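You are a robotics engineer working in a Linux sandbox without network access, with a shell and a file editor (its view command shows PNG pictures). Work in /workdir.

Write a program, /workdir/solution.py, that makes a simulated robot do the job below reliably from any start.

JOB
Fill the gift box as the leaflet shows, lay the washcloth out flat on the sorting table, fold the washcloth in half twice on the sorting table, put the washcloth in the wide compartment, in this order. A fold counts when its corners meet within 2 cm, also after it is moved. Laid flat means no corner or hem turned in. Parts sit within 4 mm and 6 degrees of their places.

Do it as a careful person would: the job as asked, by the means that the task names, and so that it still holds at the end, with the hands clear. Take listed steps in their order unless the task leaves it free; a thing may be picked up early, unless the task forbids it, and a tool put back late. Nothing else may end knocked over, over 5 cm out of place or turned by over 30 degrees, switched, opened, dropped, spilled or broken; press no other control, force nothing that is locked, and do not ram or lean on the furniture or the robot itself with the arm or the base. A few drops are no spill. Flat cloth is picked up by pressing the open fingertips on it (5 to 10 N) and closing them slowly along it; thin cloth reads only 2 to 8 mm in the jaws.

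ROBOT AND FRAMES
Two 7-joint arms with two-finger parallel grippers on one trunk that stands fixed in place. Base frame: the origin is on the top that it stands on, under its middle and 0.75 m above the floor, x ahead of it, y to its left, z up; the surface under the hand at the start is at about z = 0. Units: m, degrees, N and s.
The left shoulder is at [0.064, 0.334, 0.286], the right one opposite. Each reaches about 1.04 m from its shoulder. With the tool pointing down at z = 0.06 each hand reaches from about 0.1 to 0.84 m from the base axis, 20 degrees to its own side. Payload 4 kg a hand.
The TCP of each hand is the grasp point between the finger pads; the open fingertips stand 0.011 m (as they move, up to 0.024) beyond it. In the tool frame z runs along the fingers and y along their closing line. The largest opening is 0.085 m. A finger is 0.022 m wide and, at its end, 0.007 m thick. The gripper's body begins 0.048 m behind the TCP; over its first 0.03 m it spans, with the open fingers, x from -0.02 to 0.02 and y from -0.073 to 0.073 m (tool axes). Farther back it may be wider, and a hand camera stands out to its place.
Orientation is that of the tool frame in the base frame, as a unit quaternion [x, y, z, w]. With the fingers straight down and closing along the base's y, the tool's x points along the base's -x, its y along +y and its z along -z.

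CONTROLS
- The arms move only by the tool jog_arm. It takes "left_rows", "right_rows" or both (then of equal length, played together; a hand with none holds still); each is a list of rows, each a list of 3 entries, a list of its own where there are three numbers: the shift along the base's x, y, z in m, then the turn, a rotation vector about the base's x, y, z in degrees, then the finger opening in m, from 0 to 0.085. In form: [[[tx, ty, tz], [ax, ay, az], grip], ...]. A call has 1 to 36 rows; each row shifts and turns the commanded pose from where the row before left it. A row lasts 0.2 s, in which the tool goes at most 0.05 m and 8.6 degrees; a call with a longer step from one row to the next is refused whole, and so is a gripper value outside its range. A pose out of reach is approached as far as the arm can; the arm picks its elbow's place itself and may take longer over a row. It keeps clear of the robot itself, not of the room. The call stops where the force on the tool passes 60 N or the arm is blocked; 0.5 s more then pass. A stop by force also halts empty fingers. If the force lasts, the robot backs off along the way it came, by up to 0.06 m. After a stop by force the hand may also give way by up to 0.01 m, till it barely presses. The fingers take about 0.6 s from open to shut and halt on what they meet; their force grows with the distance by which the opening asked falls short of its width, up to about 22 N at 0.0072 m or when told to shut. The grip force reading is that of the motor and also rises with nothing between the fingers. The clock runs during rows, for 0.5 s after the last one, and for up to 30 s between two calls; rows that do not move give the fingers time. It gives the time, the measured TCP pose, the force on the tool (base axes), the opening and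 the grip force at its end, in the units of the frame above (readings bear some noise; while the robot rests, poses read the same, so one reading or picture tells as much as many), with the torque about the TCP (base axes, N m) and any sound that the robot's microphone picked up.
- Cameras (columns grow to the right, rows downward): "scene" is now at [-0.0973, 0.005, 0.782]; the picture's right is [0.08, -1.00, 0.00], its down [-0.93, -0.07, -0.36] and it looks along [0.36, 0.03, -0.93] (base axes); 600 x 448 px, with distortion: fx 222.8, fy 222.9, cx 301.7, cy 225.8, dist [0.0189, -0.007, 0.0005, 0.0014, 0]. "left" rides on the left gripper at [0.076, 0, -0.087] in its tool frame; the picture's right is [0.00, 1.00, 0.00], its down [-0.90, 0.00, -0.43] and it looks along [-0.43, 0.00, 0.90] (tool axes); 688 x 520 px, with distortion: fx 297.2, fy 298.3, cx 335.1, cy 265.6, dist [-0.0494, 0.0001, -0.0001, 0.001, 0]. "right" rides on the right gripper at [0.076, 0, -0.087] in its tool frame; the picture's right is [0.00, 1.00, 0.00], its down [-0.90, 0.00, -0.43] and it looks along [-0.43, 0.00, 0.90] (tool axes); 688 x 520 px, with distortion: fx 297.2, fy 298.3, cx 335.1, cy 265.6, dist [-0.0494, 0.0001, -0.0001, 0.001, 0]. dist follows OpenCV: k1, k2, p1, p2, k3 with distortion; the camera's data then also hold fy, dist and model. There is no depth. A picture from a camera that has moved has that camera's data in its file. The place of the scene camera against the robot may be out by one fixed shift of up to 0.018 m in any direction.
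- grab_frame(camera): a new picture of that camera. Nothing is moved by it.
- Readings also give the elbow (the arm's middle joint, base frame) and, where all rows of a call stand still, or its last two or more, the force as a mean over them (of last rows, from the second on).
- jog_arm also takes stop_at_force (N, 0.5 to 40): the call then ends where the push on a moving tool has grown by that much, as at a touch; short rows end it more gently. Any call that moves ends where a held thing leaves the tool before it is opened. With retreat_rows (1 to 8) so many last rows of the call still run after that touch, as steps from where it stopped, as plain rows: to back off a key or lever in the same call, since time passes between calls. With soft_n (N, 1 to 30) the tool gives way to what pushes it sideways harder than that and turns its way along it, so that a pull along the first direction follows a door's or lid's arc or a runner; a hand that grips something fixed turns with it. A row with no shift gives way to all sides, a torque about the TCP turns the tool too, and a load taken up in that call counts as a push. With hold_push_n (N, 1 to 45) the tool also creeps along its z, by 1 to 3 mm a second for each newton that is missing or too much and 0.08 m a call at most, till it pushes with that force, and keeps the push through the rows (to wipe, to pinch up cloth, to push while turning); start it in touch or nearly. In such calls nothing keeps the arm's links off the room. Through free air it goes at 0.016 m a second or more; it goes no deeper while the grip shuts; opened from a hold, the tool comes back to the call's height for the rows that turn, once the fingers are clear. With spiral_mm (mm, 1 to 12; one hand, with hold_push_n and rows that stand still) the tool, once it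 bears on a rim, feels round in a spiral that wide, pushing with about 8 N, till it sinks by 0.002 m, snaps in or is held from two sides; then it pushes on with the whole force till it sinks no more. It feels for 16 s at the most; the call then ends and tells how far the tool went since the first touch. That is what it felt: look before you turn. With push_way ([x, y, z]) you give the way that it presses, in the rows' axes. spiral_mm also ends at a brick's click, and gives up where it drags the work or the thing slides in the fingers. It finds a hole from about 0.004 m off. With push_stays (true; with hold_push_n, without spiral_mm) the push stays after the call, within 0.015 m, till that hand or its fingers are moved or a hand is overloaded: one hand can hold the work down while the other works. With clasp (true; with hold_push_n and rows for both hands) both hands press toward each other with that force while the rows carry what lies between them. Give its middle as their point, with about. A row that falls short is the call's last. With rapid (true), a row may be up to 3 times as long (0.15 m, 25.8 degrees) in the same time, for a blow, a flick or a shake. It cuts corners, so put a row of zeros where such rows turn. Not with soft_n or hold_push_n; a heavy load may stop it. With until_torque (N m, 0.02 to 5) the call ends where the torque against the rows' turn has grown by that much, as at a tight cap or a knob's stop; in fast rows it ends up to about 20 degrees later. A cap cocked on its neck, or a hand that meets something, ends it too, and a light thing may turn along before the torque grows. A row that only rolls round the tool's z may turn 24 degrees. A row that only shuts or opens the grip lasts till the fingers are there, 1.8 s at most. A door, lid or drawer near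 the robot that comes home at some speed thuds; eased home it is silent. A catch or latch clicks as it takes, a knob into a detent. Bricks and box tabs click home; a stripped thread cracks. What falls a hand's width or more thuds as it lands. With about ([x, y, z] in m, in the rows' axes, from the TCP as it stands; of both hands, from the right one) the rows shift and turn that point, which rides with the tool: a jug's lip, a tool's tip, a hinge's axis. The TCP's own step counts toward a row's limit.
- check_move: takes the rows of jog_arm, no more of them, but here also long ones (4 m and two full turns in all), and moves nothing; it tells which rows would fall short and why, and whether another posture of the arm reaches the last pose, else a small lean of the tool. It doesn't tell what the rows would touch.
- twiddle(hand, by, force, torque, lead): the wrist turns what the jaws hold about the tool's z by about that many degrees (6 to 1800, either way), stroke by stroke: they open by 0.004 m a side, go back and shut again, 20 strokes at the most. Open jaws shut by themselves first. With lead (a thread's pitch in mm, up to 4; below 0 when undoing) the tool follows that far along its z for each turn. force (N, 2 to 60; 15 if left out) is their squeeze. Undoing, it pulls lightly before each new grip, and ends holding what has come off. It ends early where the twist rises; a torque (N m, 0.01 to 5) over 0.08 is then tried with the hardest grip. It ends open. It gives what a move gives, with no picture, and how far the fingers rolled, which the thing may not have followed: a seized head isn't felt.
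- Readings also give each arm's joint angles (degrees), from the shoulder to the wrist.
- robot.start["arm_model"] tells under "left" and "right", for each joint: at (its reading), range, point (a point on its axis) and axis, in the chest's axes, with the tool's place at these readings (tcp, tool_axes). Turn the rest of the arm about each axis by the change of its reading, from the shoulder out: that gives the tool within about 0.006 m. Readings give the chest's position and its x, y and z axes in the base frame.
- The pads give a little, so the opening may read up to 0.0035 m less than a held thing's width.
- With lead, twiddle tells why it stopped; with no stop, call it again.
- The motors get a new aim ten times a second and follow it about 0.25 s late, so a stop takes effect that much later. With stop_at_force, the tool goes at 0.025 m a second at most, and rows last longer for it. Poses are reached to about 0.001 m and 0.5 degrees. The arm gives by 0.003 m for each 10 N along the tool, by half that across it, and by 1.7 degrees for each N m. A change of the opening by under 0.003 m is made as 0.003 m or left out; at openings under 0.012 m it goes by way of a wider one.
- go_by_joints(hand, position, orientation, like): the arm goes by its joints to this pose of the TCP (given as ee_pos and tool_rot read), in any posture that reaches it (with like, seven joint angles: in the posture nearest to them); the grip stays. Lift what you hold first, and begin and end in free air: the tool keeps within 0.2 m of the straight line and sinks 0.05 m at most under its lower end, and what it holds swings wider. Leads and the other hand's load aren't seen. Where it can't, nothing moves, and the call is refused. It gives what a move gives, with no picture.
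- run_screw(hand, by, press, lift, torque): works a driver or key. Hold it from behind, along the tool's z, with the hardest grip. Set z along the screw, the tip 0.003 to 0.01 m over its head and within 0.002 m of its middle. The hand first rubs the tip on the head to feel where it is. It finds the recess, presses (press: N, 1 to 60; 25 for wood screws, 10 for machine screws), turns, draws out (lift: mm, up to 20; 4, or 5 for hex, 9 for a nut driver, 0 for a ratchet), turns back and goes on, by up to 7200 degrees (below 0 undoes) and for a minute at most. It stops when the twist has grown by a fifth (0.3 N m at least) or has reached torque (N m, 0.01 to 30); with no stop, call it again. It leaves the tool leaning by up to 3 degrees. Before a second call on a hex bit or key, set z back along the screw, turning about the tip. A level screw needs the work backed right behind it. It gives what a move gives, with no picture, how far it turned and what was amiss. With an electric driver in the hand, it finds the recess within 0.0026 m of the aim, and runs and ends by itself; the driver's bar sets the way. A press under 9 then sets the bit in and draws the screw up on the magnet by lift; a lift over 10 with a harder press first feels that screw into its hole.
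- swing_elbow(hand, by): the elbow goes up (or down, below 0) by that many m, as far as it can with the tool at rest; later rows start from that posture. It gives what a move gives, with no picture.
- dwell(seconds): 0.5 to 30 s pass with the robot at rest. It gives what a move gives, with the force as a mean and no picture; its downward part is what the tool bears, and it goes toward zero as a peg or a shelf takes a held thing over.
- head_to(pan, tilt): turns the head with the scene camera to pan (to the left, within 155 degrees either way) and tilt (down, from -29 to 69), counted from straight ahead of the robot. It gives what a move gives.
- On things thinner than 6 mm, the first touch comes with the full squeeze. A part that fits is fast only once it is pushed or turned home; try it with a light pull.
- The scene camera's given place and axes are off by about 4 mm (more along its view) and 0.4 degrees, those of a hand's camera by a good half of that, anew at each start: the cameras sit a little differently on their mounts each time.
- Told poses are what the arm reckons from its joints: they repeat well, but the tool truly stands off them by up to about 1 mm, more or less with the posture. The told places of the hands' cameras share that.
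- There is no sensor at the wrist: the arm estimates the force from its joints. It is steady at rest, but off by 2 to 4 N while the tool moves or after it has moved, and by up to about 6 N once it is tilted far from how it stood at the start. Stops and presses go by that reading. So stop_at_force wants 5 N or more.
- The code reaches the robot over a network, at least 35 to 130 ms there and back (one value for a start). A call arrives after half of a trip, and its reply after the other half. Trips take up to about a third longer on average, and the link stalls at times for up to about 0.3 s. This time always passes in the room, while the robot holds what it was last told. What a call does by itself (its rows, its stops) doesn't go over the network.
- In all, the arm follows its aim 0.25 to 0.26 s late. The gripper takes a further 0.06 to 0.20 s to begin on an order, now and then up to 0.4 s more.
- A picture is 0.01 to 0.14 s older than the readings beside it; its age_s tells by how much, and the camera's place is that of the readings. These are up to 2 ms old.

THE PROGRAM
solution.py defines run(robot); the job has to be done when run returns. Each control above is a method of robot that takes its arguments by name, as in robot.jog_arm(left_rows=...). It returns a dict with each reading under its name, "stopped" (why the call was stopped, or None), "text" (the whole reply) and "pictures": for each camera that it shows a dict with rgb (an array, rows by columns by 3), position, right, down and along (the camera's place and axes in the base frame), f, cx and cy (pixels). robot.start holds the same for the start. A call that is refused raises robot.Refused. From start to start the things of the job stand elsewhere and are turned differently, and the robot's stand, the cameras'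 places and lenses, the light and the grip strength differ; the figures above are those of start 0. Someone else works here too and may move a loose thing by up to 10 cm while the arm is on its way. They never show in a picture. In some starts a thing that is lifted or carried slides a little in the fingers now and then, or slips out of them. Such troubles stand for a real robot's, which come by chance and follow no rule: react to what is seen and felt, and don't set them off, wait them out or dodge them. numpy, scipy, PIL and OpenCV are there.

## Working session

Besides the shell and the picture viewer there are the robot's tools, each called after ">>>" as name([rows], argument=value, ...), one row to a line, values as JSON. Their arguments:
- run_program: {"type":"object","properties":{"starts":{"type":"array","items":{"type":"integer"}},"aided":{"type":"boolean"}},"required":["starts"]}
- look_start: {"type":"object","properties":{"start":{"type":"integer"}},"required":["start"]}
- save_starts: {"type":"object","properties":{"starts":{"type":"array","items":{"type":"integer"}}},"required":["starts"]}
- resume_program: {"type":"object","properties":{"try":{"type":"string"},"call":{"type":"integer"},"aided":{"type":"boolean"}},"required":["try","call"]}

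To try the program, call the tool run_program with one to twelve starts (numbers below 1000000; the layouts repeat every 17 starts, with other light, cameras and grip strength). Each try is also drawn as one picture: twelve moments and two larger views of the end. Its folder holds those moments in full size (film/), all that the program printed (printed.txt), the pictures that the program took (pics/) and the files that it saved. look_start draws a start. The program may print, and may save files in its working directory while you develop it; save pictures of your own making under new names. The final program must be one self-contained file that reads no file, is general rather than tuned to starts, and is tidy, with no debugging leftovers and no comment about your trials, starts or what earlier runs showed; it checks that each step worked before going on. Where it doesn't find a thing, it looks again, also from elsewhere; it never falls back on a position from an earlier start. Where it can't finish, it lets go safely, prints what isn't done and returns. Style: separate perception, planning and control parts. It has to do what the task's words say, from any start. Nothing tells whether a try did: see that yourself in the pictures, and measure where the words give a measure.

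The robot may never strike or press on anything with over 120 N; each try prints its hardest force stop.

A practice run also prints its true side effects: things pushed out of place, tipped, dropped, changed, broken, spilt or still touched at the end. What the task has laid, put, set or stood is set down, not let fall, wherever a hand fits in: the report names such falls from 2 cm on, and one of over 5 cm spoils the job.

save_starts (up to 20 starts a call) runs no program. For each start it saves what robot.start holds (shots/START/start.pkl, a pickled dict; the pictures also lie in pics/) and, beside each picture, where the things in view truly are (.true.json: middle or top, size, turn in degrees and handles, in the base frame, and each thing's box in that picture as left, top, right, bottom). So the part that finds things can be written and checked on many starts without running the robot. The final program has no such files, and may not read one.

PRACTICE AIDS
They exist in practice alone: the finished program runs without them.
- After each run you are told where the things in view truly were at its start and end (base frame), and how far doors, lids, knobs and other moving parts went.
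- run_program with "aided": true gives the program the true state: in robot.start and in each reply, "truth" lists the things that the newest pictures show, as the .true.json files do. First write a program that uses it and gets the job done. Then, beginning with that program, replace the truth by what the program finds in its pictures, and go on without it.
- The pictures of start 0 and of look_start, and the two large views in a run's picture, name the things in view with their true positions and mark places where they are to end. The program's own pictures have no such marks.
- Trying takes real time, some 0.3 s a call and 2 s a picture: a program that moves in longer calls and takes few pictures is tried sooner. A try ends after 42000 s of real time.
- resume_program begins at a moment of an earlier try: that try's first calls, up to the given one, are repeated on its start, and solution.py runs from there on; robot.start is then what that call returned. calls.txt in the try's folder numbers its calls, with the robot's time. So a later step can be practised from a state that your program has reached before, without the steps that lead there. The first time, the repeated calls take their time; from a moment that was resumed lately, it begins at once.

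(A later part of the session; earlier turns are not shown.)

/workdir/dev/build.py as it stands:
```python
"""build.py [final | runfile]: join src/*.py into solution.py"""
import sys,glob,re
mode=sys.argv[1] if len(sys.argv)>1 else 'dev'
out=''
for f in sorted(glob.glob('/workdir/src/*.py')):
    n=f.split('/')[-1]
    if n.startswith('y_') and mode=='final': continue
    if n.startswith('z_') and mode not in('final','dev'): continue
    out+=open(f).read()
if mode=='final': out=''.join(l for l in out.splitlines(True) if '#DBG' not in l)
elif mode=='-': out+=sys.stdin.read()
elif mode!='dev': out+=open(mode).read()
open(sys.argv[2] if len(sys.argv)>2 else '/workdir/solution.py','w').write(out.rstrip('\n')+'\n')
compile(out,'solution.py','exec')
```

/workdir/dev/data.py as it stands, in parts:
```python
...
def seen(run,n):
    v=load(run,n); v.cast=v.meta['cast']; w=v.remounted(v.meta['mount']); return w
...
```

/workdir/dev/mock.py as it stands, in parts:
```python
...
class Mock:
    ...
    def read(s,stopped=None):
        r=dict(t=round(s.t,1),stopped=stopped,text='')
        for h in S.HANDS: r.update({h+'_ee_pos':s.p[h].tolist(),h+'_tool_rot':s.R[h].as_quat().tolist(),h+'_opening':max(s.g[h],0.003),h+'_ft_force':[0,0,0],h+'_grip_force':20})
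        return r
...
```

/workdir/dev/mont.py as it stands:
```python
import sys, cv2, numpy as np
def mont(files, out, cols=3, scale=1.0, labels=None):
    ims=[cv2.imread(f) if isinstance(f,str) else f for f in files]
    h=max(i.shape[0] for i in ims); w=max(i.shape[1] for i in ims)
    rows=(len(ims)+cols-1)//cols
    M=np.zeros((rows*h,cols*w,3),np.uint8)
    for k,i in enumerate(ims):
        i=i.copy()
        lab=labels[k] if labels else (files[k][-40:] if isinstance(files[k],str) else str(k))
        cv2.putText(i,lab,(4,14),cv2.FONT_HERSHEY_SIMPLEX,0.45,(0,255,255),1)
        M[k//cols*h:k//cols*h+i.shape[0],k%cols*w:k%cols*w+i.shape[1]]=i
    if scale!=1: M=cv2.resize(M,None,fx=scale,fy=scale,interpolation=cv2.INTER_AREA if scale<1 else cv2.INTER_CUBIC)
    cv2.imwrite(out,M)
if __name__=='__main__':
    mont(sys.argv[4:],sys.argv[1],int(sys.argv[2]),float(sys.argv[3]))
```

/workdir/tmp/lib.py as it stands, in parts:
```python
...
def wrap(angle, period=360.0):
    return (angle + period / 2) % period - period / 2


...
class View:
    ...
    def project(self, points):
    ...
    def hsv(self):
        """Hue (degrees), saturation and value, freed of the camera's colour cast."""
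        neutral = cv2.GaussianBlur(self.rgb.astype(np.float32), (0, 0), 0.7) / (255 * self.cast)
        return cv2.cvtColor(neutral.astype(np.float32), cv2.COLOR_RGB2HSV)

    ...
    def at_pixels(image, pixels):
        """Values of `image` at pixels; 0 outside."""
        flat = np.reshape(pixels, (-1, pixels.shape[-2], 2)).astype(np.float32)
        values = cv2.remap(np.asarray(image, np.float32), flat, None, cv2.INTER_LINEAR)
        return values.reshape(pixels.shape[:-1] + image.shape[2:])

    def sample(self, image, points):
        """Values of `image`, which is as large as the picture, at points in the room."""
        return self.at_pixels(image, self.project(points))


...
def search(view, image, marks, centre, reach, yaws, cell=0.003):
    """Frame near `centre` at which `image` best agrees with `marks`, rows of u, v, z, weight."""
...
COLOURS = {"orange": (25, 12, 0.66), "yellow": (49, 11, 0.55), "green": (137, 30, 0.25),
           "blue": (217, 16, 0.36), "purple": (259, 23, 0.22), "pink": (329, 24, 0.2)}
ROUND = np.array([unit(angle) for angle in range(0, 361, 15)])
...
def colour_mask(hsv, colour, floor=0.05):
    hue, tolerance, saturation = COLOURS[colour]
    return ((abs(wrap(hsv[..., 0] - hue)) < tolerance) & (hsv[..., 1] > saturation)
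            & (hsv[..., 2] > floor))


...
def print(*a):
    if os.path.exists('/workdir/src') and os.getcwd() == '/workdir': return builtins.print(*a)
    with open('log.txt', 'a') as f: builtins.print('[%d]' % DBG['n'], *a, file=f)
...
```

View /workdir/tmp/m.png

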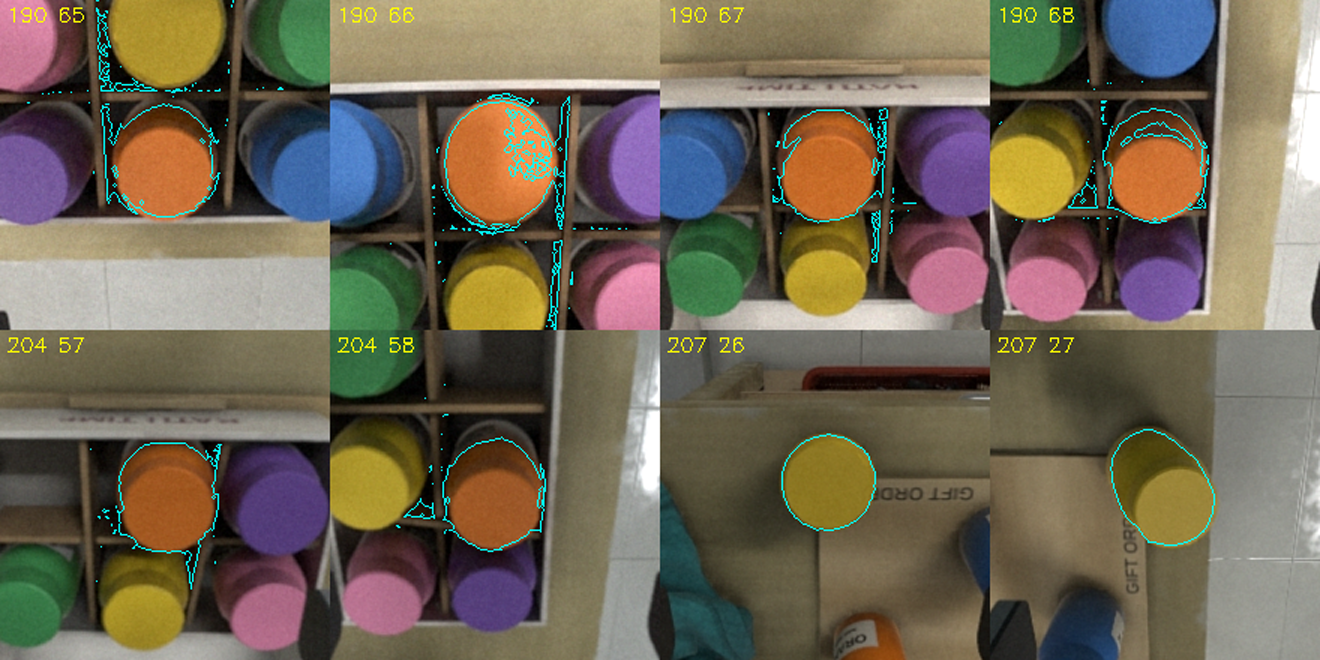

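```bash
cd /workdir && grep -h "has been moved" runs/1*/log.txt | wc -l; grep -B1 -h "lying?" runs/*/log.txt | grep -v "^--" | paste - - | tr -s ' \t' ' ' | cut -c1-170 | awk '{print}' | grep -v "lid None.*lying? None" | grep -v "t[0-9]\{1,2\}/[0-9.]*@.* lying? None" | head -30
cat > tmp/t_sat.py <<'E'
exec(open('dev/data.py').read())
import re,collections
R=collections.defaultdict(list)
for d in sorted(glob.glob('runs/143_*')+glob.glob('runs/136_*')+glob.glob('runs/125_*')):
    run=d.split('/')[1]; L=open(d+'/log.txt').read()
    m=re.search(r'\[(\d+)\] BOX DONE',L)
    if not m: continue
    for n in range(20,int(m.group(1))+1):
        v=seen(run,n)
        for c in COLOURS:
            for t in v.T.get(c+' jar',[]):
                if t['tilt']>3 or t['centre'][2]>0.05: continue
                top=np.array(t['centre'])+[0,0,0.0335]; pts=top+0.012*ROUND; q=v.project(pts)
                if math.dist(top,v.position)>0.22 or q.min()<5 or q[:,0].max()>680 or q[:,1].max()>510 or v.sample(v.past_fingers,pts).min()<1: continue
                m_=v.sample(colour_mask(v.hsv,c),pts).mean(); hsv=v.at_pixels(v.hsv,q.round()) if False else v.hsv[q[:,1].round().astype(int),q[:,0].round().astype(int)]
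                hue=(abs(wrap(hsv[:,0]-COLOURS[c][0]))<COLOURS[c][1]).mean()
                if hue>0.7: R[c].append((m_,hue,np.percentile(hsv[:,1],10)/COLOURS[c][2],run,n))
for c,r in R.items():
    r.sort(); builtins.print(c,len(r),'fail',sum(x[0]<=0.9 for x in r),[('%.2f %.2f %.2f'%x[:3],x[3][-3:],x[4]) for x in r[:5]], 'min sat %.2f'%min(x[2] for x in r if x[1]>0.95))
E
time python3 tmp/t_sat.py
```

```text
2
[3] lid ('[-1.3, -0.8, -0.7] y0.0 t90/96.2@127', 38) [3] lying? [-0.3, -0.8, -0.2] y0.0 t90/92.0@126 0.9791666666666666
[3] lid None [3] lying? [-0.2, -0.5, -0.2] y0.0 t90/91.9@126 0.9791666666666666
[8] lid ('[-1.1, -0.9, -0.6] y0.0 t90/93.2@128', 38) [8] lying? [-0.3, -0.8, -0.5] y0.0 t90/92.5@127 0.9791666666666666
[11] lid ('[1.0, -1.0, 1.9] y0.0 t90/85.2@181', 46) [11] lying? [0.1, -0.7, 0.1] y0.0 t90/94.1@0 0.9375
[16] lid ('[1.4, -2.0, 3.2] y0.0 t90/82.1@183', 39) [16] lying? [-0.4, -0.9, 0.2] y0.0 t90/93.1@-0 0.9791666666666666
[19] lid None [19] lying? [0.3, -0.9, 1.0] y0.0 t90/92.8@0 1.0
[24] lid None [24] lying? [-0.0, -0.2, -0.9] y0.0 t90/95.2@0 1.0
[27] lid ('[0.2, -0.0, 1.5] y0.0 t90/86.3@89', 49) [27] lying? [0.4, 0.0, 0.5] y0.0 t90/87.7@89 1.0
[32] lid None [32] lying? [0.0, -0.0, -0.1] y0.0 t90/90.8@89 1.0
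[37] lid ('[-1.2, -0.7, 1.7] y0.0 t90/86.2@90', 44) [37] lying? [-0.0, -0.5, -0.0] y0.0 t90/87.6@89 1.0
[44] lid None [44] lying? [-0.0, -0.2, -0.4] y0.0 t90/92.1@90 1.0
[47] lid ('[-1.4, -0.9, 0.4] y0.0 t78/86.6@196', 46) [47] lying? [-1.5, -0.9, -1.3] y0.0 t78/82.5@197 1.0
[27] lid ('[-1.2, -0.4, -0.6] y0.0 t12/14.2@-99', 53) [27] lying? [-1.2, -0.4, -0.6] y0.0 t12/14.2@-99 0.7916666666666666
[44] lid ('[-0.3, 1.7, -0.3] y0.0 t14/15.0@14', 51) [44] lying? [-0.3, 1.7, -0.3] y0.0 t14/15.0@14 0.7708333333333334
[27] lid ('[1.0, 1.2, 0.4] y0.0 t16/17.7@5', 53) [27] lying? [1.0, 1.2, 0.4] y0.0 t16/17.7@5 0.7708333333333334
[27] lid ('[-1.2, 0.3, -0.8] y0.0 t14/15.7@-93', 50) [27] lying? [-1.2, 0.3, -0.8] y0.0 t14/15.7@-93 0.8125
[27] lid ('[-1.7, 0.9, -0.7] y0.0 t15/14.0@11', 47) [27] lying? [-1.7, 0.9, -0.7] y0.0 t15/14.0@11 0.7708333333333334
[27] lid ('[0.3, -2.3, -0.5] y0.0 t11/13.7@-97', 51) [27] lying? [0.3, -2.3, -0.5] y0.0 t11/13.7@-97 0.7708333333333334
[60] lid ('[1.2, -1.9, 0.5] y0.0 t14/12.8@-8', 49) [60] lying? [1.2, -1.9, 0.5] y0.0 t14/12.8@-8 0.7916666666666666
[11] lid ('[2.8, 2.4, -2.7] y0.0 t0/6.8@26', 47) [11] lying? [2.8, 2.4, -2.7] y0.0 t0/6.8@26 0.7708333333333334
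[25] lid None [25] lying? [4.6, -12.1, -15.3] y0.0 t0/68.4@-76 0.8333333333333334
[29] lid ('[1.4, -0.8, -0.9] y0.0 t0/5.1@-47', 51) [29] lying? [1.4, -0.8, -0.9] y0.0 t0/5.1@-47 0.7708333333333334
[27] lid ('[-0.7, 1.5, -2.2] y0.0 t16/16.6@13', 50) [27] lying? [-0.7, 1.5, -2.2] y0.0 t16/16.6@13 0.7708333333333334
[30] lid ('[-0.6, -0.5, -0.4] y0.0 t14/15.7@-97', 52) [30] lying? [-0.6, -0.5, -0.4] y0.0 t14/15.7@-97 0.9583333333333334
[27] lid ('[0.3, -0.1, -0.6] y0.0 t16/17.0@-94', 49) [27] lying? [0.3, -0.1, -0.6] y0.0 t16/17.0@-94 0.7708333333333334
[68] lid None [68] lying? [5.1, -14.5, -17.8] y0.0 t0/75.5@-78 0.8125
[27] lid ('[-0.0, 2.8, -0.5] y0.0 t14/15.4@13', 53) [27] lying? [-0.0, 2.8, -0.5] y0.0 t14/15.4@13 0.7916666666666666
[27] lid ('[0.0, -1.2, -0.8] y0.0 t12/13.9@-92', 44) [27] lying? [0.0, -1.2, -0.8] y0.0 t12/13.9@-92 0.7916666666666666
[46] lid ('[0.9, 2.5, -1.6] y0.0 t14/16.7@16', 50) [46] lying? [0.9, 2.5, -1.6] y0.0 t14/16.7@16 0.7708333333333334
[27] lid ('[0.6, -0.7, -0.4] y0.0 t16/18.1@-94', 50) [27] lying? [11.1, 7.0, 2.4] y0.0 t16/112.3@47 0.8125
blue 534 fail 1 [('0.76 1.00 0.08', '170', 23), ('1.00 1.00 1.55', '190', 22), ('1.00 1.00 1.56', '196', 22), ('1.00 1.00 1.56', '179', 22), ('1.00 1.00 1.56', '186', 22)] min sat 0.08
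purple 540 fail 1 [('0.67 0.72 0.22', '190', 62), ('1.00 1.00 1.86', '203', 44), ('1.00 1.00 1.86', '188', 44), ('1.00 1.00 1.87', '204', 52), ('1.00 1.00 1.87', '193', 53)] min sat 1.86
pink 447 fail 8 [('0.61 0.76 0.19', '187', 37), ('0.74 0.72 0.94', '204', 44), ('0.76 0.76 0.94', '195', 40), ('0.77 0.76 0.67', '193', 40), ('0.79 0.80 0.82', '210', 40)] min sat 1.63
green 382 fail 27 [('0.65 0.76 0.20', '207', 59), ('0.68 0.72 0.25', '190', 54), ('0.70 0.80 0.23', '204', 72), ('0.72 0.72 0.23', '192', 50), ('0.72 0.72 0.32', '198', 50)] min sat 1.72
yellow 460 fail 1 [('0.68 0.72 0.24', '190', 62), ('1.00 1.00 1.06', '204', 50), ('1.00 1.00 1.15', '196', 32), ('1.00 1.00 1.19', '198', 22), ('1.00 1.00 1.19', '208', 22)] min sat 1.06
orange 393 fail 11 [('0.37 1.00 0.96', '204', 54), ('0.61 0.96 0.18', '192', 23), ('0.65 1.00 0.98', '182', 21), ('0.72 0.84 0.17', '207', 23), ('0.76 0.92 0.37', '190', 23)] min sat 0.18
real	0m47.692s
user	0m38.061s
sys	0m8.493s
```

```bash
cd /workdir && ls && wc -l src/*.py && cat dev/sub.py dev/build.py
```

```text
dev
pics
runs
shots
solution.py
src
start0
tmp
    44 src/a_head.py
   158 src/b_geometry.py
   197 src/c_control.py
   115 src/d_view.py
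   151 src/e_shapes.py
   203 src/f_parts.py
   196 src/h_cloth_seen.py
   172 src/j_room.py
   211 src/k_box_plan.py
   368 src/k_cloth_plan.py
   142 src/n_worker.py
   297 src/o_box_job.py
   417 src/p_cloth_job.py
    78 src/y_debug.py
    19 src/z_main.py
  2768 total
def _p(f): return '/workdir/src/'+f+('' if f.endswith('.py') else '.py')
def sub(f,a,b):
    f=_p(f); s=open(f).read(); assert s.count(a)==1,(f,s.count(a),a); open(f,'w').write(s.replace(a,b))
def cut(f,a,b,new=''):
    f=_p(f); s=open(f).read(); i=s.index(a); j=s.index(b,i) if b else len(s); open(f,'w').write(s[:i]+new+s[j:])
"""build.py [final | runfile]: join src/*.py into solution.py"""
import sys,glob,re
mode=sys.argv[1] if len(sys.argv)>1 else 'dev'
out=''
for f in sorted(glob.glob('/workdir/src/*.py')):
    n=f.split('/')[-1]
    if n.startswith('y_') and mode=='final': continue
    if n.startswith('z_') and mode not in('final','dev'): continue
    out+=open(f).read()
if mode=='final': out=''.join(l for l in out.splitlines(True) if '#DBG' not in l)
elif mode=='-': out+=sys.stdin.read()
elif mode!='dev': out+=open(mode).read()
open(sys.argv[2] if len(sys.argv)>2 else '/workdir/solution.py','w').write(out.rstrip('\n')+'\n')
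compile(out,'solution.py','exec')
```

```bash
cd /workdir && cat src/n_worker.py src/c_control.py
```

```text
# ======================================================================================
# The job: getting to know the table
# ======================================================================================

class Worker:
    """What the steps of the job share: the arms, the room and the ways between places."""

    def __init__(self, arms, room):
        self.arms, self.room = arms, room

    def travel(self, hand, goal, step=0.045):
        """An arm that falls short gets a second go with its elbow raised."""
        with suppress(Stopped):
            return self.arms.go(hand, *plan_route(self.room, self.arms.pose(hand), goal), step=step)
        self.arms.raise_elbow(hand)
        self.arms.go(hand, *plan_route(self.room, self.arms.pose(hand), goal), step=step)

    def park(self, hand):
        arms = self.arms
        if span(arms.pose(hand).p, PARKED[hand].p) < 0.02:
            return
        try:
            self.travel(hand, PARKED[hand])
        except Stopped:
            if self.room.clearance(arms.pose(hand)) < 0.1 or arms.pose(hand).p[2] < 0.2:
                raise
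        arms.raise_elbow(hand)
        arms.unwind(hand, PARKED[hand])

    def look_from(self, hand, pose):
        self.travel(hand, pose)
        return self.arms.look(hand)

    def look_at(self, hand, target, height, yaws):
        """A picture of `target`, from as near to the best place as the arm gets.

        The fingers open to clear the view unless they hold something.
        """
        pose = plan_view(self.room, hand, np.asarray(target), height, yaws)
        try:
            self.travel(hand, pose.opened(0.0) if self.arms.grips_something(hand) else pose)
        except Stopped:
            if self.arms.reading["stopped"]:
                raise
        return self.arms.look(hand)

    def follow_box(self, *views):
        """Measure the box again in pictures of the right hand: it stands on a loose board."""
        old = self.room.box
        fit = fit_box(views, old, least=18)
        print("  box", fit and (np.round((fit.frame.origin - old.origin) * 1e3, 1), "%.2f" % (fit.frame.yaw - old.yaw), fit.pieces)) #DBG
        if fit is None:
            target = old.at(0, 0, BOX_RIM)
            fit = spot_box(self.look_at("right", target, 0.35, [self.arms.pose("right").yaw]), target)
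            if fit is None:
                raise Failed("the box is not in sight")
        self.room.move_box(fit.frame)

    def let_down(self):
        """Set down whatever the hands still hold right where they are, and raise them."""
        for hand in HANDS:
            with suppress(Failed):
                pose = self.arms.pose(hand)
                if self.arms.grips_something(hand):
                    self.arms.probe({hand: pose.raised(-pose.tip[2])})
                    self.arms.set_grip(hand, min(self.arms.opening(hand) + 0.015, WIDE_OPEN))
                pose = self.arms.pose(hand)
                self.arms.go(hand, pose.raised(max(0.0, 0.2 - pose.p[2])))

    def find_leaflet(self):
        """Look from high above, ahead of the robot first and then to the sides."""
        for x, y in ((0.3, -0.13), (0.3, 0.05), (0.4, -0.25), (0.2, -0.1), (0.45, 0.1)):
            view = self.look_at("left", (x, y, 0), 0.5, (225, 180, 270))
            fit = spot_leaflet(view, (x, y))
            if fit:
                self.room.leaflet = fit.frame
                return
        raise Failed("the leaflet is not in sight")


class Survey(Worker):

    def rise(self):
        """Nothing is known of the table yet: the hands go straight up, and the right one aside."""
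        left, right = (pose.raised(max(0.0, 0.36 - pose.p[2])) for pose in map(self.arms.pose, HANDS))
        aside = right.shifted([0, min(0.0, -0.58 - right.p[1]), 0])
        with suppress(Stopped):
            self.arms.move({"left": [left, left], "right": [right, aside]})
        self.arms.raise_elbow("right")

    def find_box(self):
        """Measure the box; its rim and floor also tell how the right camera sits and tints."""
        for x, y in ((0.38, -0.5), (0.3, -0.35), (0.5, -0.35), (0.25, -0.6), (0.5, -0.6)):
            overview = self.look_at("right", (x, y, 0), 0.45, (45, 90, 135))
            fit = spot_box(overview, (x, y))
            if fit:
                self.room.box = box = fit.frame
                views = [self.look_at("right", box.at(0.02, -0.05, BOX_RIM), height, [box.yaw + turn])
                         for height, turn in ((0.2, 90), (0.17, 180), (0.2, 270))]
                fit = fit_box([overview] + views, box, mount_free=True)
            if fit:
                self.room.box, self.arms.mount["right"] = fit.frame, fit.mount
                self.arms.cast["right"] = white_of(views[0], fit.frame)
                print("box", ab(fit.frame.origin), fit.frame.yaw, fit.agreement, fit.mount) #DBG
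                return
        raise Failed("the gift box is not in sight")

    def adjust_left_camera(self):
        box = self.room.box
        view = self.look_at("left", box.at(0, 0.03, BOX_RIM), 0.24, [box.yaw + 180, box.yaw + 270])
        fit = fit_box([view], box, NO_PLAY, mount_free=True)
        if fit:
            self.arms.mount["left"] = fit.mount
        self.arms.cast["left"] = white_of(view, box)

    def read_leaflet(self):
        for u, height in ((0.1, 0.27), (0.13, 0.23), (-0.1, 0.27), (0.0, 0.33)):
            leaflet = self.room.leaflet
            view = self.look_at("left", leaflet.at(u, 0, 0.04), height, [leaflet.yaw + 270])
            rows = read_plan(view, leaflet)
            if rows:
                return rows
            self.find_leaflet()
        raise Failed("the leaflet's plan could not be read")

    def explore(self, look_at_parts):
        """Find everything on the table; returns the rows of jars that the leaflet shows."""
        for tries_left in (2, 1, 0):
            try:
                self.rise()
                self.find_leaflet()
                self.park("left")
                self.find_box()
                look_at_parts()
                self.adjust_left_camera()
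                return self.read_leaflet()
            except Failed as trouble:
                if not tries_left:
                    raise
                print("Looking around once more:", trouble)


# ======================================================================================
# Control
# ======================================================================================

class Stopped(Failed):
    """A move ended before its goal."""


class Arms:
    """Moves the hands through poses and keeps the latest readings."""

    ROWS_PER_CALL = 36
    TURN_PER_ROW = 8.0
    ARRIVED = 0.02
    THINNEST = 0.0013

    def __init__(self, robot):
        self.robot = robot
        self.reading = robot.start
        self.mount = {camera: np.zeros(6) for camera in (*HANDS, "scene")}
        self.cast = {camera: np.ones(3) for camera in (*HANDS, "scene")}
        self.grip = {hand: min(self.opening(hand), WIDE_OPEN) for hand in HANDS}
        self.yaw = dict.fromkeys(HANDS, 0.0)
        self.yaw = {hand: wound(hand, self.pose(hand)).yaw for hand in HANDS}
        self.aim = {hand: self.pose(hand) for hand in HANDS}

    def pose(self, hand):
        rot = Rotation.from_quat(self.reading[hand + "_tool_rot"]).as_matrix()
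        return Pose.from_rotation(self.reading[hand + "_ee_pos"], rot, self.yaw[hand],
                                  self.grip[hand])

    def commanded(self, hand):
        """Where the next rows start: the last aim, unless the hand is plainly somewhere else."""
        aim, now = self.aim[hand], self.pose(hand)
        near = math.dist(aim.p, now.p) < 0.0012 and np.linalg.norm(turn_between(aim, now)) < 0.7
        return aim.opened(now.grip) if near else now

    def opening(self, hand):
        return self.reading[hand + "_opening"]

    def force(self, hand):
        return np.array(self.reading[hand + "_ft_force"])

    def grips_something(self, hand):
        return self.grip[hand] == 0 and self.opening(hand) > self.THINNEST

    def tips_apart(self):
        return np.linalg.norm(self.pose("left").tip - self.pose("right").tip)

    def _call(self, control, **arguments):
        try:
            return getattr(self.robot, control)(**arguments)
        except self.robot.Refused as refusal:
            raise Failed(f"{control} was refused: {refusal}") from refusal

    def look(self, camera):
        reply = self._call("grab_frame", camera=camera)
        log_picture(self, camera, reply) #DBG
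        view = View(reply["pictures"][camera], self.cast[camera], self.reading.get(camera + "_opening"))
        return view.remounted(self.mount[camera])

    def wait(self, seconds):
        self.reading = self._call("dwell", seconds=seconds)

    def _steps(self, paths, step):
        """Cut the hands' paths, played leg by leg together, into poses one row apart."""
        steps = {hand: [self.commanded(hand)] for hand in paths}
        for leg in zip(*paths.values()):
            starts = [poses[-1] for poses in steps.values()]
            count = max(math.ceil(max(
                np.linalg.norm(b.p - a.p) / step, 1e-6,
                math.hypot(abs(b.yaw - a.yaw) + 0.1 * np.linalg.norm(np.subtract(b.lean, a.lean)),
                           np.linalg.norm(np.subtract(b.lean, a.lean))) / self.TURN_PER_ROW))
                for a, b in zip(starts, leg))
            for poses, a, b in zip(steps.values(), starts, leg):
                poses += [a.blend(b, (k + 1) / count) for k in range(count)]
        return steps

    @staticmethod
    def _rows(poses):
        return [[(b.p - a.p).tolist(), turn_between(a, b).tolist(), float(b.grip)]
                for a, b in zip(poses, poses[1:])]

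    def _play(self, steps, **options):
        """One call. Returns why it ended early, or None."""
        rows = {hand + "_rows": self._rows(poses) for hand, poses in steps.items()}
        self.reading = self._call("jog_arm", **rows, **options)
        trouble = self.reading["stopped"]
        for hand, poses in steps.items():
            now = self.pose(hand)
            nearest = min(poses[::-1], key=lambda q: np.linalg.norm(q.p - now.p)
                          + 0.002 * abs(wrap(q.yaw - now.yaw)))
            self.yaw[hand] = nearest.yaw
            self.aim[hand] = self.pose(hand) if trouble else poses[-1]
            self.grip[hand] = nearest.grip if trouble else poses[-1].grip
            slack = 0.3 if "out of reach" in self.reading["text"] else 1.0
            if not trouble and (np.linalg.norm(poses[-1].p - now.p) > self.ARRIVED * slack
                                or np.linalg.norm(turn_between(now, poses[-1])) > 12 * slack):
                trouble = f"the {hand} arm fell short"
        log_jog(self, steps, trouble) #DBG
        return trouble

    def move(self, paths, step=0.045, **options):
        """Follow `paths` ({hand: [poses]}) at `step` metres a row; raises Stopped."""
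        steps = self._steps(paths, step)
        for first in range(0, len(next(iter(steps.values()))) - 1, self.ROWS_PER_CALL):
            trouble = self._play({hand: poses[first:first + self.ROWS_PER_CALL + 1]
                                  for hand, poses in steps.items()}, **options)
            if trouble:
                raise Stopped(trouble)

    def carry(self, paths, step):
        """Like move; arms that get in each other's way make for the goal again with raised elbows."""
        for hand in paths:
            self.raise_elbow(hand)
        try:
            self.move(paths, step)
        except Stopped:
            if self.reading["stopped"]:
                raise
            for hand in paths:
                self.raise_elbow(hand)
            self.move({hand: path[-1:] for hand, path in paths.items()}, step)

    def go(self, hand, *poses, step=0.045, **options):
        self.move({hand: list(poses)}, step, **options)

    def probe(self, goals, force=5.0, step=0.02):
        """Creep toward `goals` ({hand: pose}); True if a hand met resistance on the way."""
        return self._feel({hand: [goal] for hand, goal in goals.items()}, force, step)

    def creep(self, hand, poses, force, step=0.02):
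        """Like probe, for one hand along several poses."""
        return self._feel({hand: poses}, force, step)

    def _feel(self, paths, force, step):
        try:
            self.move(paths, step, stop_at_force=force)
        except Stopped:
            if not self.reading["stopped"]:
                raise
            return True
        return False

    def trim(self, hand):
        """Make up for what the hand lags behind its aim, sideways and in yaw."""
        aim, now = self.commanded(hand), self.pose(hand)
        self.go(hand, replace(aim, p=aim.p + at_height(aim.p - now.p, 0), yaw=2 * aim.yaw - now.yaw))
        self.aim[hand] = aim
        print("   trim", np.round(ab((aim.p - now.p) * 1e3), 1), "%.2f" % (aim.yaw - now.yaw), "->", np.round(ab((aim.p - self.pose(hand).p) * 1e3), 1), "%.2f" % (aim.yaw - self.pose(hand).yaw)) #DBG

    def press(self, hand, poses, force):
        """Play `poses`, one to a row, while the hand bears on what is under it."""
        now = self.pose(hand)
        poses = [pose.shifted(now.p - poses[0].p) for pose in poses]
        rows = [[(b.tip - a.tip).tolist(), [0.0, 0.0, 0.0], float(b.grip)]
                for a, b in zip(poses[:1] * 2 + poses, poses[:1] + poses)]
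        self.reading = self._call("jog_arm", **{hand + "_rows": rows}, hold_push_n=force)
        self.grip[hand] = poses[-1].grip

    def raise_elbow(self, hand):
        """The elbow drifts over many moves, which would run the shoulder into its stop."""
        drift = math.dist(self.reading[hand + "_elbow"], highest_elbow(hand, self.pose(hand)))
        if drift > 0.08:
            before = self.reading[hand + "_joint angles"] #DBG
            self.reading = self._call("swing_elbow", hand=hand, by=0.3)
            print("   elbow", hand, "%.3f -> %.3f" % (drift, math.dist(self.reading[hand + "_elbow"], highest_elbow(hand, self.pose(hand)))), before, self.reading[hand + "_joint angles"], ab(self.pose(hand).p)) #DBG

    def unwind(self, hand, pose):
        """Go to `pose` by the joints if the arm has rolled over; only for hands in free air."""
        there = math.dist(self.pose(hand).p, pose.p) < self.ARRIVED
        if there and abs(self.reading[hand + "_joint angles"][2]) < 45:
            return
        sign, way = (1 if hand == "right" else -1), wrist_bearing(hand, pose)
        print("   unwind", hand, self.reading[hand + "_joint angles"]) #DBG
        self.reading = self._call("go_by_joints", hand=hand, position=pose.p.tolist(),
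                                  orientation=Rotation.from_matrix(pose.rot).as_quat().tolist(),
                                  like=[sign * way, 18, 0, 93, 0, 71, sign * (pose.yaw - way - 180)])
        print("   ->", self.reading[hand + "_joint angles"]) #DBG
        self.yaw[hand] = pose.yaw
        self.aim[hand] = self.pose(hand)

    def set_grip(self, hand, opening):
        self.go(hand, self.commanded(hand).opened(opening))

    def can_follow(self, paths):
        """Ask the robot whether the paths are in reach and clear of its own body."""
        steps = self._steps(paths, 0.045)
        count = len(next(iter(steps.values()))) - 1
        picks = np.unique(np.linspace(0, count, min(count, 24) + 1).round().astype(int))
        rows = {hand + "_rows": self._rows([poses[k] for k in picks])
                for hand, poses in steps.items()}
        text = self._call("check_move", **rows)["text"]
        if "every row is in reach" not in text: print("   check:", text[:260]) #DBG
        return "every row is in reach" in text
```

```bash
cd /workdir && cat src/a_head.py src/b_geometry.py src/j_room.py
```

```text
"""Fill the gift box as its leaflet shows, then flatten, fold and pack the washcloth.

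Parts: geometry, control (Arms), perception (views, box, parts, leaflet, cloth), planning
(Room and the plan_* functions) and the job itself. Units are metres, degrees and newtons.
"""
import copy
import itertools
import math
from contextlib import suppress
from dataclasses import dataclass, replace
from functools import cached_property, lru_cache

import cv2
import numpy as np
from scipy import ndimage
from scipy.optimize import least_squares, linear_sum_assignment
from scipy.spatial.transform import Rotation

HANDS = ("left", "right")
OTHER = {"left": "right", "right": "left"}

# The robot's own build.
SHOULDER = {"left": np.array([0.06, 0.33, 0.286]), "right": np.array([0.06, -0.33, 0.286])}
UPPER_ARM, FOREARM, WRIST_TO_TCP = 0.4208, 0.3143, 0.3095
POST_RADIUS = 0.046
WIDE_OPEN = 0.085
CAMERA_OFFSET, CAMERA_HEIGHT = 0.076, 0.087

# The things of the job.
BOX_HALF = np.array([0.089, 0.1425])
BOX_FLOOR, BOX_RIM, BOX_WALL = 0.010, 0.056, 0.003
DIVIDER, WIDE_MIDDLE, NARROW_MIDDLE = -0.034, 0.0535, -0.0875
BOARD_TOP = 0.006
LONG_STRIP, SHORT_STRIP, STRIP_HEIGHT, STRIP_THICKNESS = 0.170, 0.102, 0.04, 0.003
HOLDER_FLOOR, SLOT_OFFSET, SLOT_PLAY = 0.008, 0.029, 0.0015
JAR_RADIUS, JAR_HEIGHT, LID_RADIUS = 0.0225, 0.067, 0.0185
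LEAFLET_HALF_WIDTH, LEAFLET_DEPTH, LEAFLET_RIDGE, LEAFLET_HEIGHT = 0.21, 0.193, 0.157, 0.265
CLOTH_SIDE = 0.264


class Failed(Exception):
    """A step did not work out; the text says which."""


# ======================================================================================
# Geometry
# ======================================================================================

UP = np.array([0.0, 0.0, 1.0])


def unit(angle):
    """Level unit vector at a bearing."""
    return np.array([math.cos(math.radians(angle)), math.sin(math.radians(angle)), 0.0])


def bearing(vector):
    return math.degrees(math.atan2(vector[1], vector[0]))


def wrap(angle, period=360.0):
    return (angle + period / 2) % period - period / 2


def at_height(point, z):
    return np.array([point[0], point[1], z])


def span(a, b):
    """Level distance between two points."""
    return math.hypot(a[0] - b[0], a[1] - b[1])


def crossing(a, along_a, b, along_b):
    """Where two level lines meet."""
    return a + along_a * np.cross(b - a, along_b)[2] / (np.cross(along_a, along_b)[2] or 1e-9)


@dataclass
class Frame:
    """A frame with u along its yaw, v to the left of that and z up.

    `lean` is a level vector: the way its z leans, as long as the angle.
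    """
    origin: np.ndarray
    yaw: float
    lean: np.ndarray = (0.0, 0.0, 0.0)

    @property
    def tilt(self):
        return math.hypot(*self.lean)

    @property
    def axes(self):
        level = np.array([unit(self.yaw), unit(self.yaw + 90), UP])
        if not self.tilt:
            return level
        return Rotation.from_rotvec(np.cross(UP, self.lean), degrees=True).apply(level)

    def moved(self, shift, turn=0.0, pitch=0.0, roll=0.0):
        """Shifted along its own axes, turned, and leant toward its u and its v."""
        return Frame(self.to_base(shift), self.yaw + turn,
                     self.lean + pitch * unit(self.yaw) + roll * unit(self.yaw + 90))

    def carried(self, old, new):
        """Where this frame gets to when what it stands on goes from `old` to `new`."""
        return Frame(new.to_base(old.to_local(self.origin)), self.yaw + new.yaw - old.yaw, self.lean)

    def at(self, u, v, z=0.0):
        return self.to_base(np.array([u, v, z]))

    def to_base(self, points):
        return self.origin + np.asarray(points) @ self.axes

    def to_local(self, points):
        return (np.asarray(points) - self.origin) @ self.axes.T


def finger_length(opening):
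    """How far the fingertips stand beyond the TCP."""
    return 0.024 - 0.013 * (opening / WIDE_OPEN) ** 2


@dataclass
class Pose:
    """A hand that points down, turned by `yaw` and then leant, with its opening.

    The camera sits on the side opposite to `yaw` and the fingers close square to it.
    `lean` is a level vector: the way the fingers point, as long as their angle.
    """
    p: np.ndarray
    yaw: float
    lean: np.ndarray = (0.0, 0.0, 0.0)
    grip: float = 0.0

    @property
    def rot(self):
        tilt = Rotation.from_rotvec(np.cross(self.lean, UP), degrees=True)
        turn = Rotation.from_euler("z", self.yaw, degrees=True)
        return (tilt * turn).as_matrix() @ np.diag([-1.0, 1.0, -1.0])

    @property
    def tip(self):
        return self.p + self.rot[:, 2] * finger_length(self.grip)

    @classmethod
    def from_tip(cls, tip, yaw, lean=(0.0, 0.0, 0.0), grip=0.0):
        pose = cls(np.asarray(tip, float), yaw, np.asarray(lean, float), grip)
        return pose.shifted(-pose.rot[:, 2] * finger_length(grip))

    @classmethod
    def from_rotation(cls, p, rot, near_yaw, grip):
        way = rot[:, 2]
        lean = unit(bearing(way)) * math.degrees(math.acos(np.clip(-way[2], -1, 1)))
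        upright = Rotation.from_rotvec(np.cross(UP, lean), degrees=True).apply(rot[:, 0])
        return cls(np.array(p, float), near_yaw + wrap(bearing(-upright) - near_yaw), lean, grip)

    def shifted(self, by):
        return replace(self, p=self.p + by)

    def raised(self, by):
        return self.shifted(UP * by)

    def opened(self, grip):
        return replace(self, grip=grip)

    def blend(self, other, share):
        def mix(a, b):
            return (1 - share) * np.asarray(a) + share * np.asarray(b)
        return Pose(mix(self.p, other.p), float(mix(self.yaw, other.yaw)),
                    mix(self.lean, other.lean), other.grip)


def turn_between(a, b):
    return Rotation.from_matrix(b.rot @ a.rot.T).as_rotvec(degrees=True)


def wrist_of(pose):
    return pose.p - WRIST_TO_TCP * pose.rot[:, 2]


def highest_elbow(hand, pose):
    arm = wrist_of(pose) - SHOULDER[hand]
    length = np.linalg.norm(arm)
    along = arm / length
    across = UP - along * along[2]
    part = min(UPPER_ARM, (length ** 2 + UPPER_ARM ** 2 - FOREARM ** 2) / (2 * length))
    return (SHOULDER[hand] + along * part
            + across / np.linalg.norm(across) * math.sqrt(UPPER_ARM ** 2 - part ** 2))


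def wrist_bearing(hand, pose):
    """Bearing of the wrist from the shoulder; the yaw has one turn of travel from there."""
    return bearing(wrist_of(pose) - SHOULDER[hand])


def wound(hand, pose):
    """The same pose with its yaw counted within the travel of the last joint."""
    start = wrist_bearing(hand, pose)
    return replace(pose, yaw=start + (pose.yaw - start) % 360)


# ======================================================================================
# Planning: room and reach
# ======================================================================================

PARKED = {"left": Pose(np.array([0.42, 0.12, 0.38]), 150.0, np.zeros(3), WIDE_OPEN),
          "right": Pose(np.array([0.25, -0.7, 0.28]), 135.0, np.zeros(3), WIDE_OPEN)}


@lru_cache
def hand_hull(opening):
    """Points on the outside of the gripper, its camera and the wrist, in the tool frame."""
    tip, half = finger_length(opening), opening / 2
    edge = np.array([[0.011, half + 0.007, tip], [0.011, half + 0.012, tip - 0.036],
                     [0.02, half + 0.029, tip - 0.041], [0.02, 0.063 + half / 4, -0.055],
                     [0.02, 0.063 + half / 4, -0.065], [0.03, 0.045, -0.085]])
    finger = np.concatenate([np.linspace(a, b, count, endpoint=False)
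                             for a, b, count in zip(edge, edge[1:], (8, 4, 4, 2, 4))] + [edge[-1:]])
    fingers = [finger * [x, y, 1] for x in (-1, -0.33, 0.33, 1) for y in (-1, 1)]
    blocks = [list(itertools.product(*sides)) for sides in (
        ((0.064, 0.098), (-0.016, 0.016), (-0.113, -0.08)),
        ((-0.056, -0.028), (-0.02, 0.02), (-0.117, -0.08)),
        ((0.078,), (-0.046, 0, 0.046), (-0.166, -0.14)))]
    wrist = [unit(angle) * POST_RADIUS + UP * z for angle in range(0, 360, 45)
             for z in np.arange(-0.31, -0.09, 0.035)]
    return np.concatenate(fingers + blocks + [wrist])


def block_distance(points, low, high):
    beyond = np.maximum(np.subtract(low, points), np.subtract(points, high))
    return np.linalg.norm(np.maximum(beyond, 0), axis=-1) + np.minimum(beyond.max(-1), 0)


def post_distance(points, foot, radius, height):
    aside = np.linalg.norm(points[..., :2] - np.asarray(foot)[:2], axis=-1) - radius
    return np.maximum(aside, points[..., 2] - height)


class Room:
    """What the hands and the cloth have to keep clear of."""

    def __init__(self):
        self.leaflet = None
        self.box = None
        self.jars = {}
        self.partitions = []

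    def move_box(self, box):
        """The jars share the board with the box."""
        self.jars = {colour: lid.carried(self.box, box) for colour, lid in self.jars.items()}
        self.box = box

    def note_packed(self, part):
        top = part.goal(self.box)
        if part.colour:
            self.jars[part.colour] = top
        else:
            ends = [top.at(side * part.length / 2, 0) for side in (-1, 1)]
            self.partitions.append(tuple(self.box.to_local(ends)))

    def over_box(self, point):
        return (abs(self.box.to_local(point)[:2]) < BOX_HALF).all()

    def among_jars(self, point):
        u, v, _ = self.box.to_local(point)
        return abs(u) < BOX_HALF[0] + 0.03 and -BOX_HALF[1] - 0.06 < v < DIVIDER

    @staticmethod
    def to_robot(points, reserve):
        mast = np.minimum(post_distance(points, (0, 0), POST_RADIUS, 0.06),
                          block_distance(points, (-0.1, -0.028, 0.05), (0.066, 0.028, 0.1)))
        pole = block_distance(points, (-0.12, -0.025, 0.1), (0.015, 0.025, 0.6))
        return np.minimum.reduce([mast, pole] + [
            post_distance(points, SHOULDER[hand], POST_RADIUS, 0.33) - reserve for hand in HANDS])

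    def to_leaflet(self, points):
        u, v, z = np.moveaxis(self.leaflet.to_local(points), -1, 0)
        front = (z * LEAFLET_RIDGE - v * LEAFLET_HEIGHT) / math.hypot(LEAFLET_RIDGE, LEAFLET_HEIGHT)
        faces = np.maximum.reduce([front, v - LEAFLET_DEPTH, z - LEAFLET_HEIGHT])
        side = abs(u) - LEAFLET_HALF_WIDTH
        return np.where((side > 0) & (faces > 0), np.hypot(side, faces), np.maximum(side, faces))

    def to_box(self, points):
        local = self.box.to_local(points)
        return np.minimum(
            block_distance(local, (*-BOX_HALF, -1), (*BOX_HALF, BOX_RIM)),
            block_distance(local, (*(-BOX_HALF - 0.012), -1), (*(BOX_HALF + 0.012), 0.02)))

    def to_walls(self, points):
        """Distance to the open box: its floor, its walls and the strips that are in it."""
        local = self.box.to_local(points)
        ends = [(start, end) for start, end, _ in box_walls()] + self.partitions
        return np.minimum.reduce([local[..., 2] - BOX_FLOOR] + [
            block_distance(local, np.minimum(start, end) - [0.002, 0.002, 1],
                           np.maximum(start, end) + [0.002, 0.002, 0]) for start, end in ends])

    def distance(self, points, reserve=0.0, inside=False):
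        points = np.asarray(points)
        distances = [self.to_robot(points, reserve)]
        if self.leaflet:
            distances.append(self.to_leaflet(points))
        if self.box:
            distances.append(self.to_walls(points) if inside else self.to_box(points))
        for lid in self.jars.values():
            local = lid.to_local(points)
            distances += [np.maximum(post_distance(local, (0, 0), radius, top), -JAR_HEIGHT - local[..., 2])
                          for radius, top in ((LID_RADIUS + 0.001, 0.0), (JAR_RADIUS, -0.016))]
        return np.minimum.reduce(distances)

    def clearance(self, *poses, inside=False):
        """Least room around the hand; the robot keeps a reserve of its own from its posts."""
        hulls = [pose.p + hand_hull(pose.grip) @ pose.rot.T for pose in poses]
        return self.distance(np.concatenate(hulls), 0.013, inside).min()


def in_reach(hand, pose):
    """Whether the arm, elbow up, can take the pose with the yaw as it is counted."""
    wrist = wrist_of(pose)
    if not 0.252 < math.dist(wrist, SHOULDER[hand]) < UPPER_ARM + FOREARM - 0.008:
        return False
    forearm = (wrist - highest_elbow(hand, pose)) / FOREARM
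    bend = math.degrees(math.acos(np.clip(forearm @ pose.rot[:, 2], -1, 1)))
    return bend < 114 and 10 < pose.yaw - wrist_bearing(hand, pose) < 350


def all_in_reach(hand, poses):
    """Whether the arm can also follow the ways from pose to pose."""
    return all(in_reach(hand, a.blend(b, share))
               for a, b in zip(poses, poses[1:]) for share in np.linspace(0, 1, 7))


def leans(most, step=5):
    """Level lean vectors up to `most` degrees, the smallest first."""
    return [np.zeros(3)] + [unit(way) * size for size in range(step, most + 1, step)
                            for way in range(0, 360, 30)]


def plan_pose(room, hand, tip, yaw, lean=(0, 0, 0), grips=(0.0,), margin=0.008, most=40):
    """The pose nearest to the wanted lean that has its fingertips at `tip`, or None."""
    for extra in leans(most):
        poses = [Pose.from_tip(tip, yaw, extra + lean, grip) for grip in grips]
        if in_reach(hand, poses[0]) and room.clearance(*poses) > margin:
            return poses[0]
    return None


def plan_view(room, hand, target, height, yaws):
    """An open hand whose camera is `height` above `target`, with it in the free part of the picture."""
    for extra in leans(30):
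        for yaw in yaws:
            pose = Pose(np.zeros(3), yaw, extra, WIDE_OPEN)
            camera = pose.rot @ [CAMERA_OFFSET, 0, -CAMERA_HEIGHT]
            sight = pose.rot @ [-0.14, 0, 1]
            pose = wound(hand, pose.shifted(target - camera - sight * height))
            if in_reach(hand, pose) and room.clearance(pose) > 0.025:
                return pose
    raise Failed("no place to look from")


def plan_route(room, start, goal, lowest=0.09):
    """Poses that lead from `start` to `goal` over whatever stands between."""
    def clear(a, b):
        return room.clearance(*(a.blend(b, share) for share in np.linspace(0, 1, 13)))

    need = min(0.025, room.clearance(start) - 0.003, room.clearance(goal) - 0.003)
    for height in np.arange(lowest, 0.4, 0.04):
        up = start.raised(max(0.0, height - start.p[2]))
        over = goal.raised(max(0.0, height - goal.p[2]))
        if clear(up, over) > need:
            break
    return [pose for pose, end in ((up, start), (over, goal)) if pose.p[2] > end.p[2]] + [goal]
```

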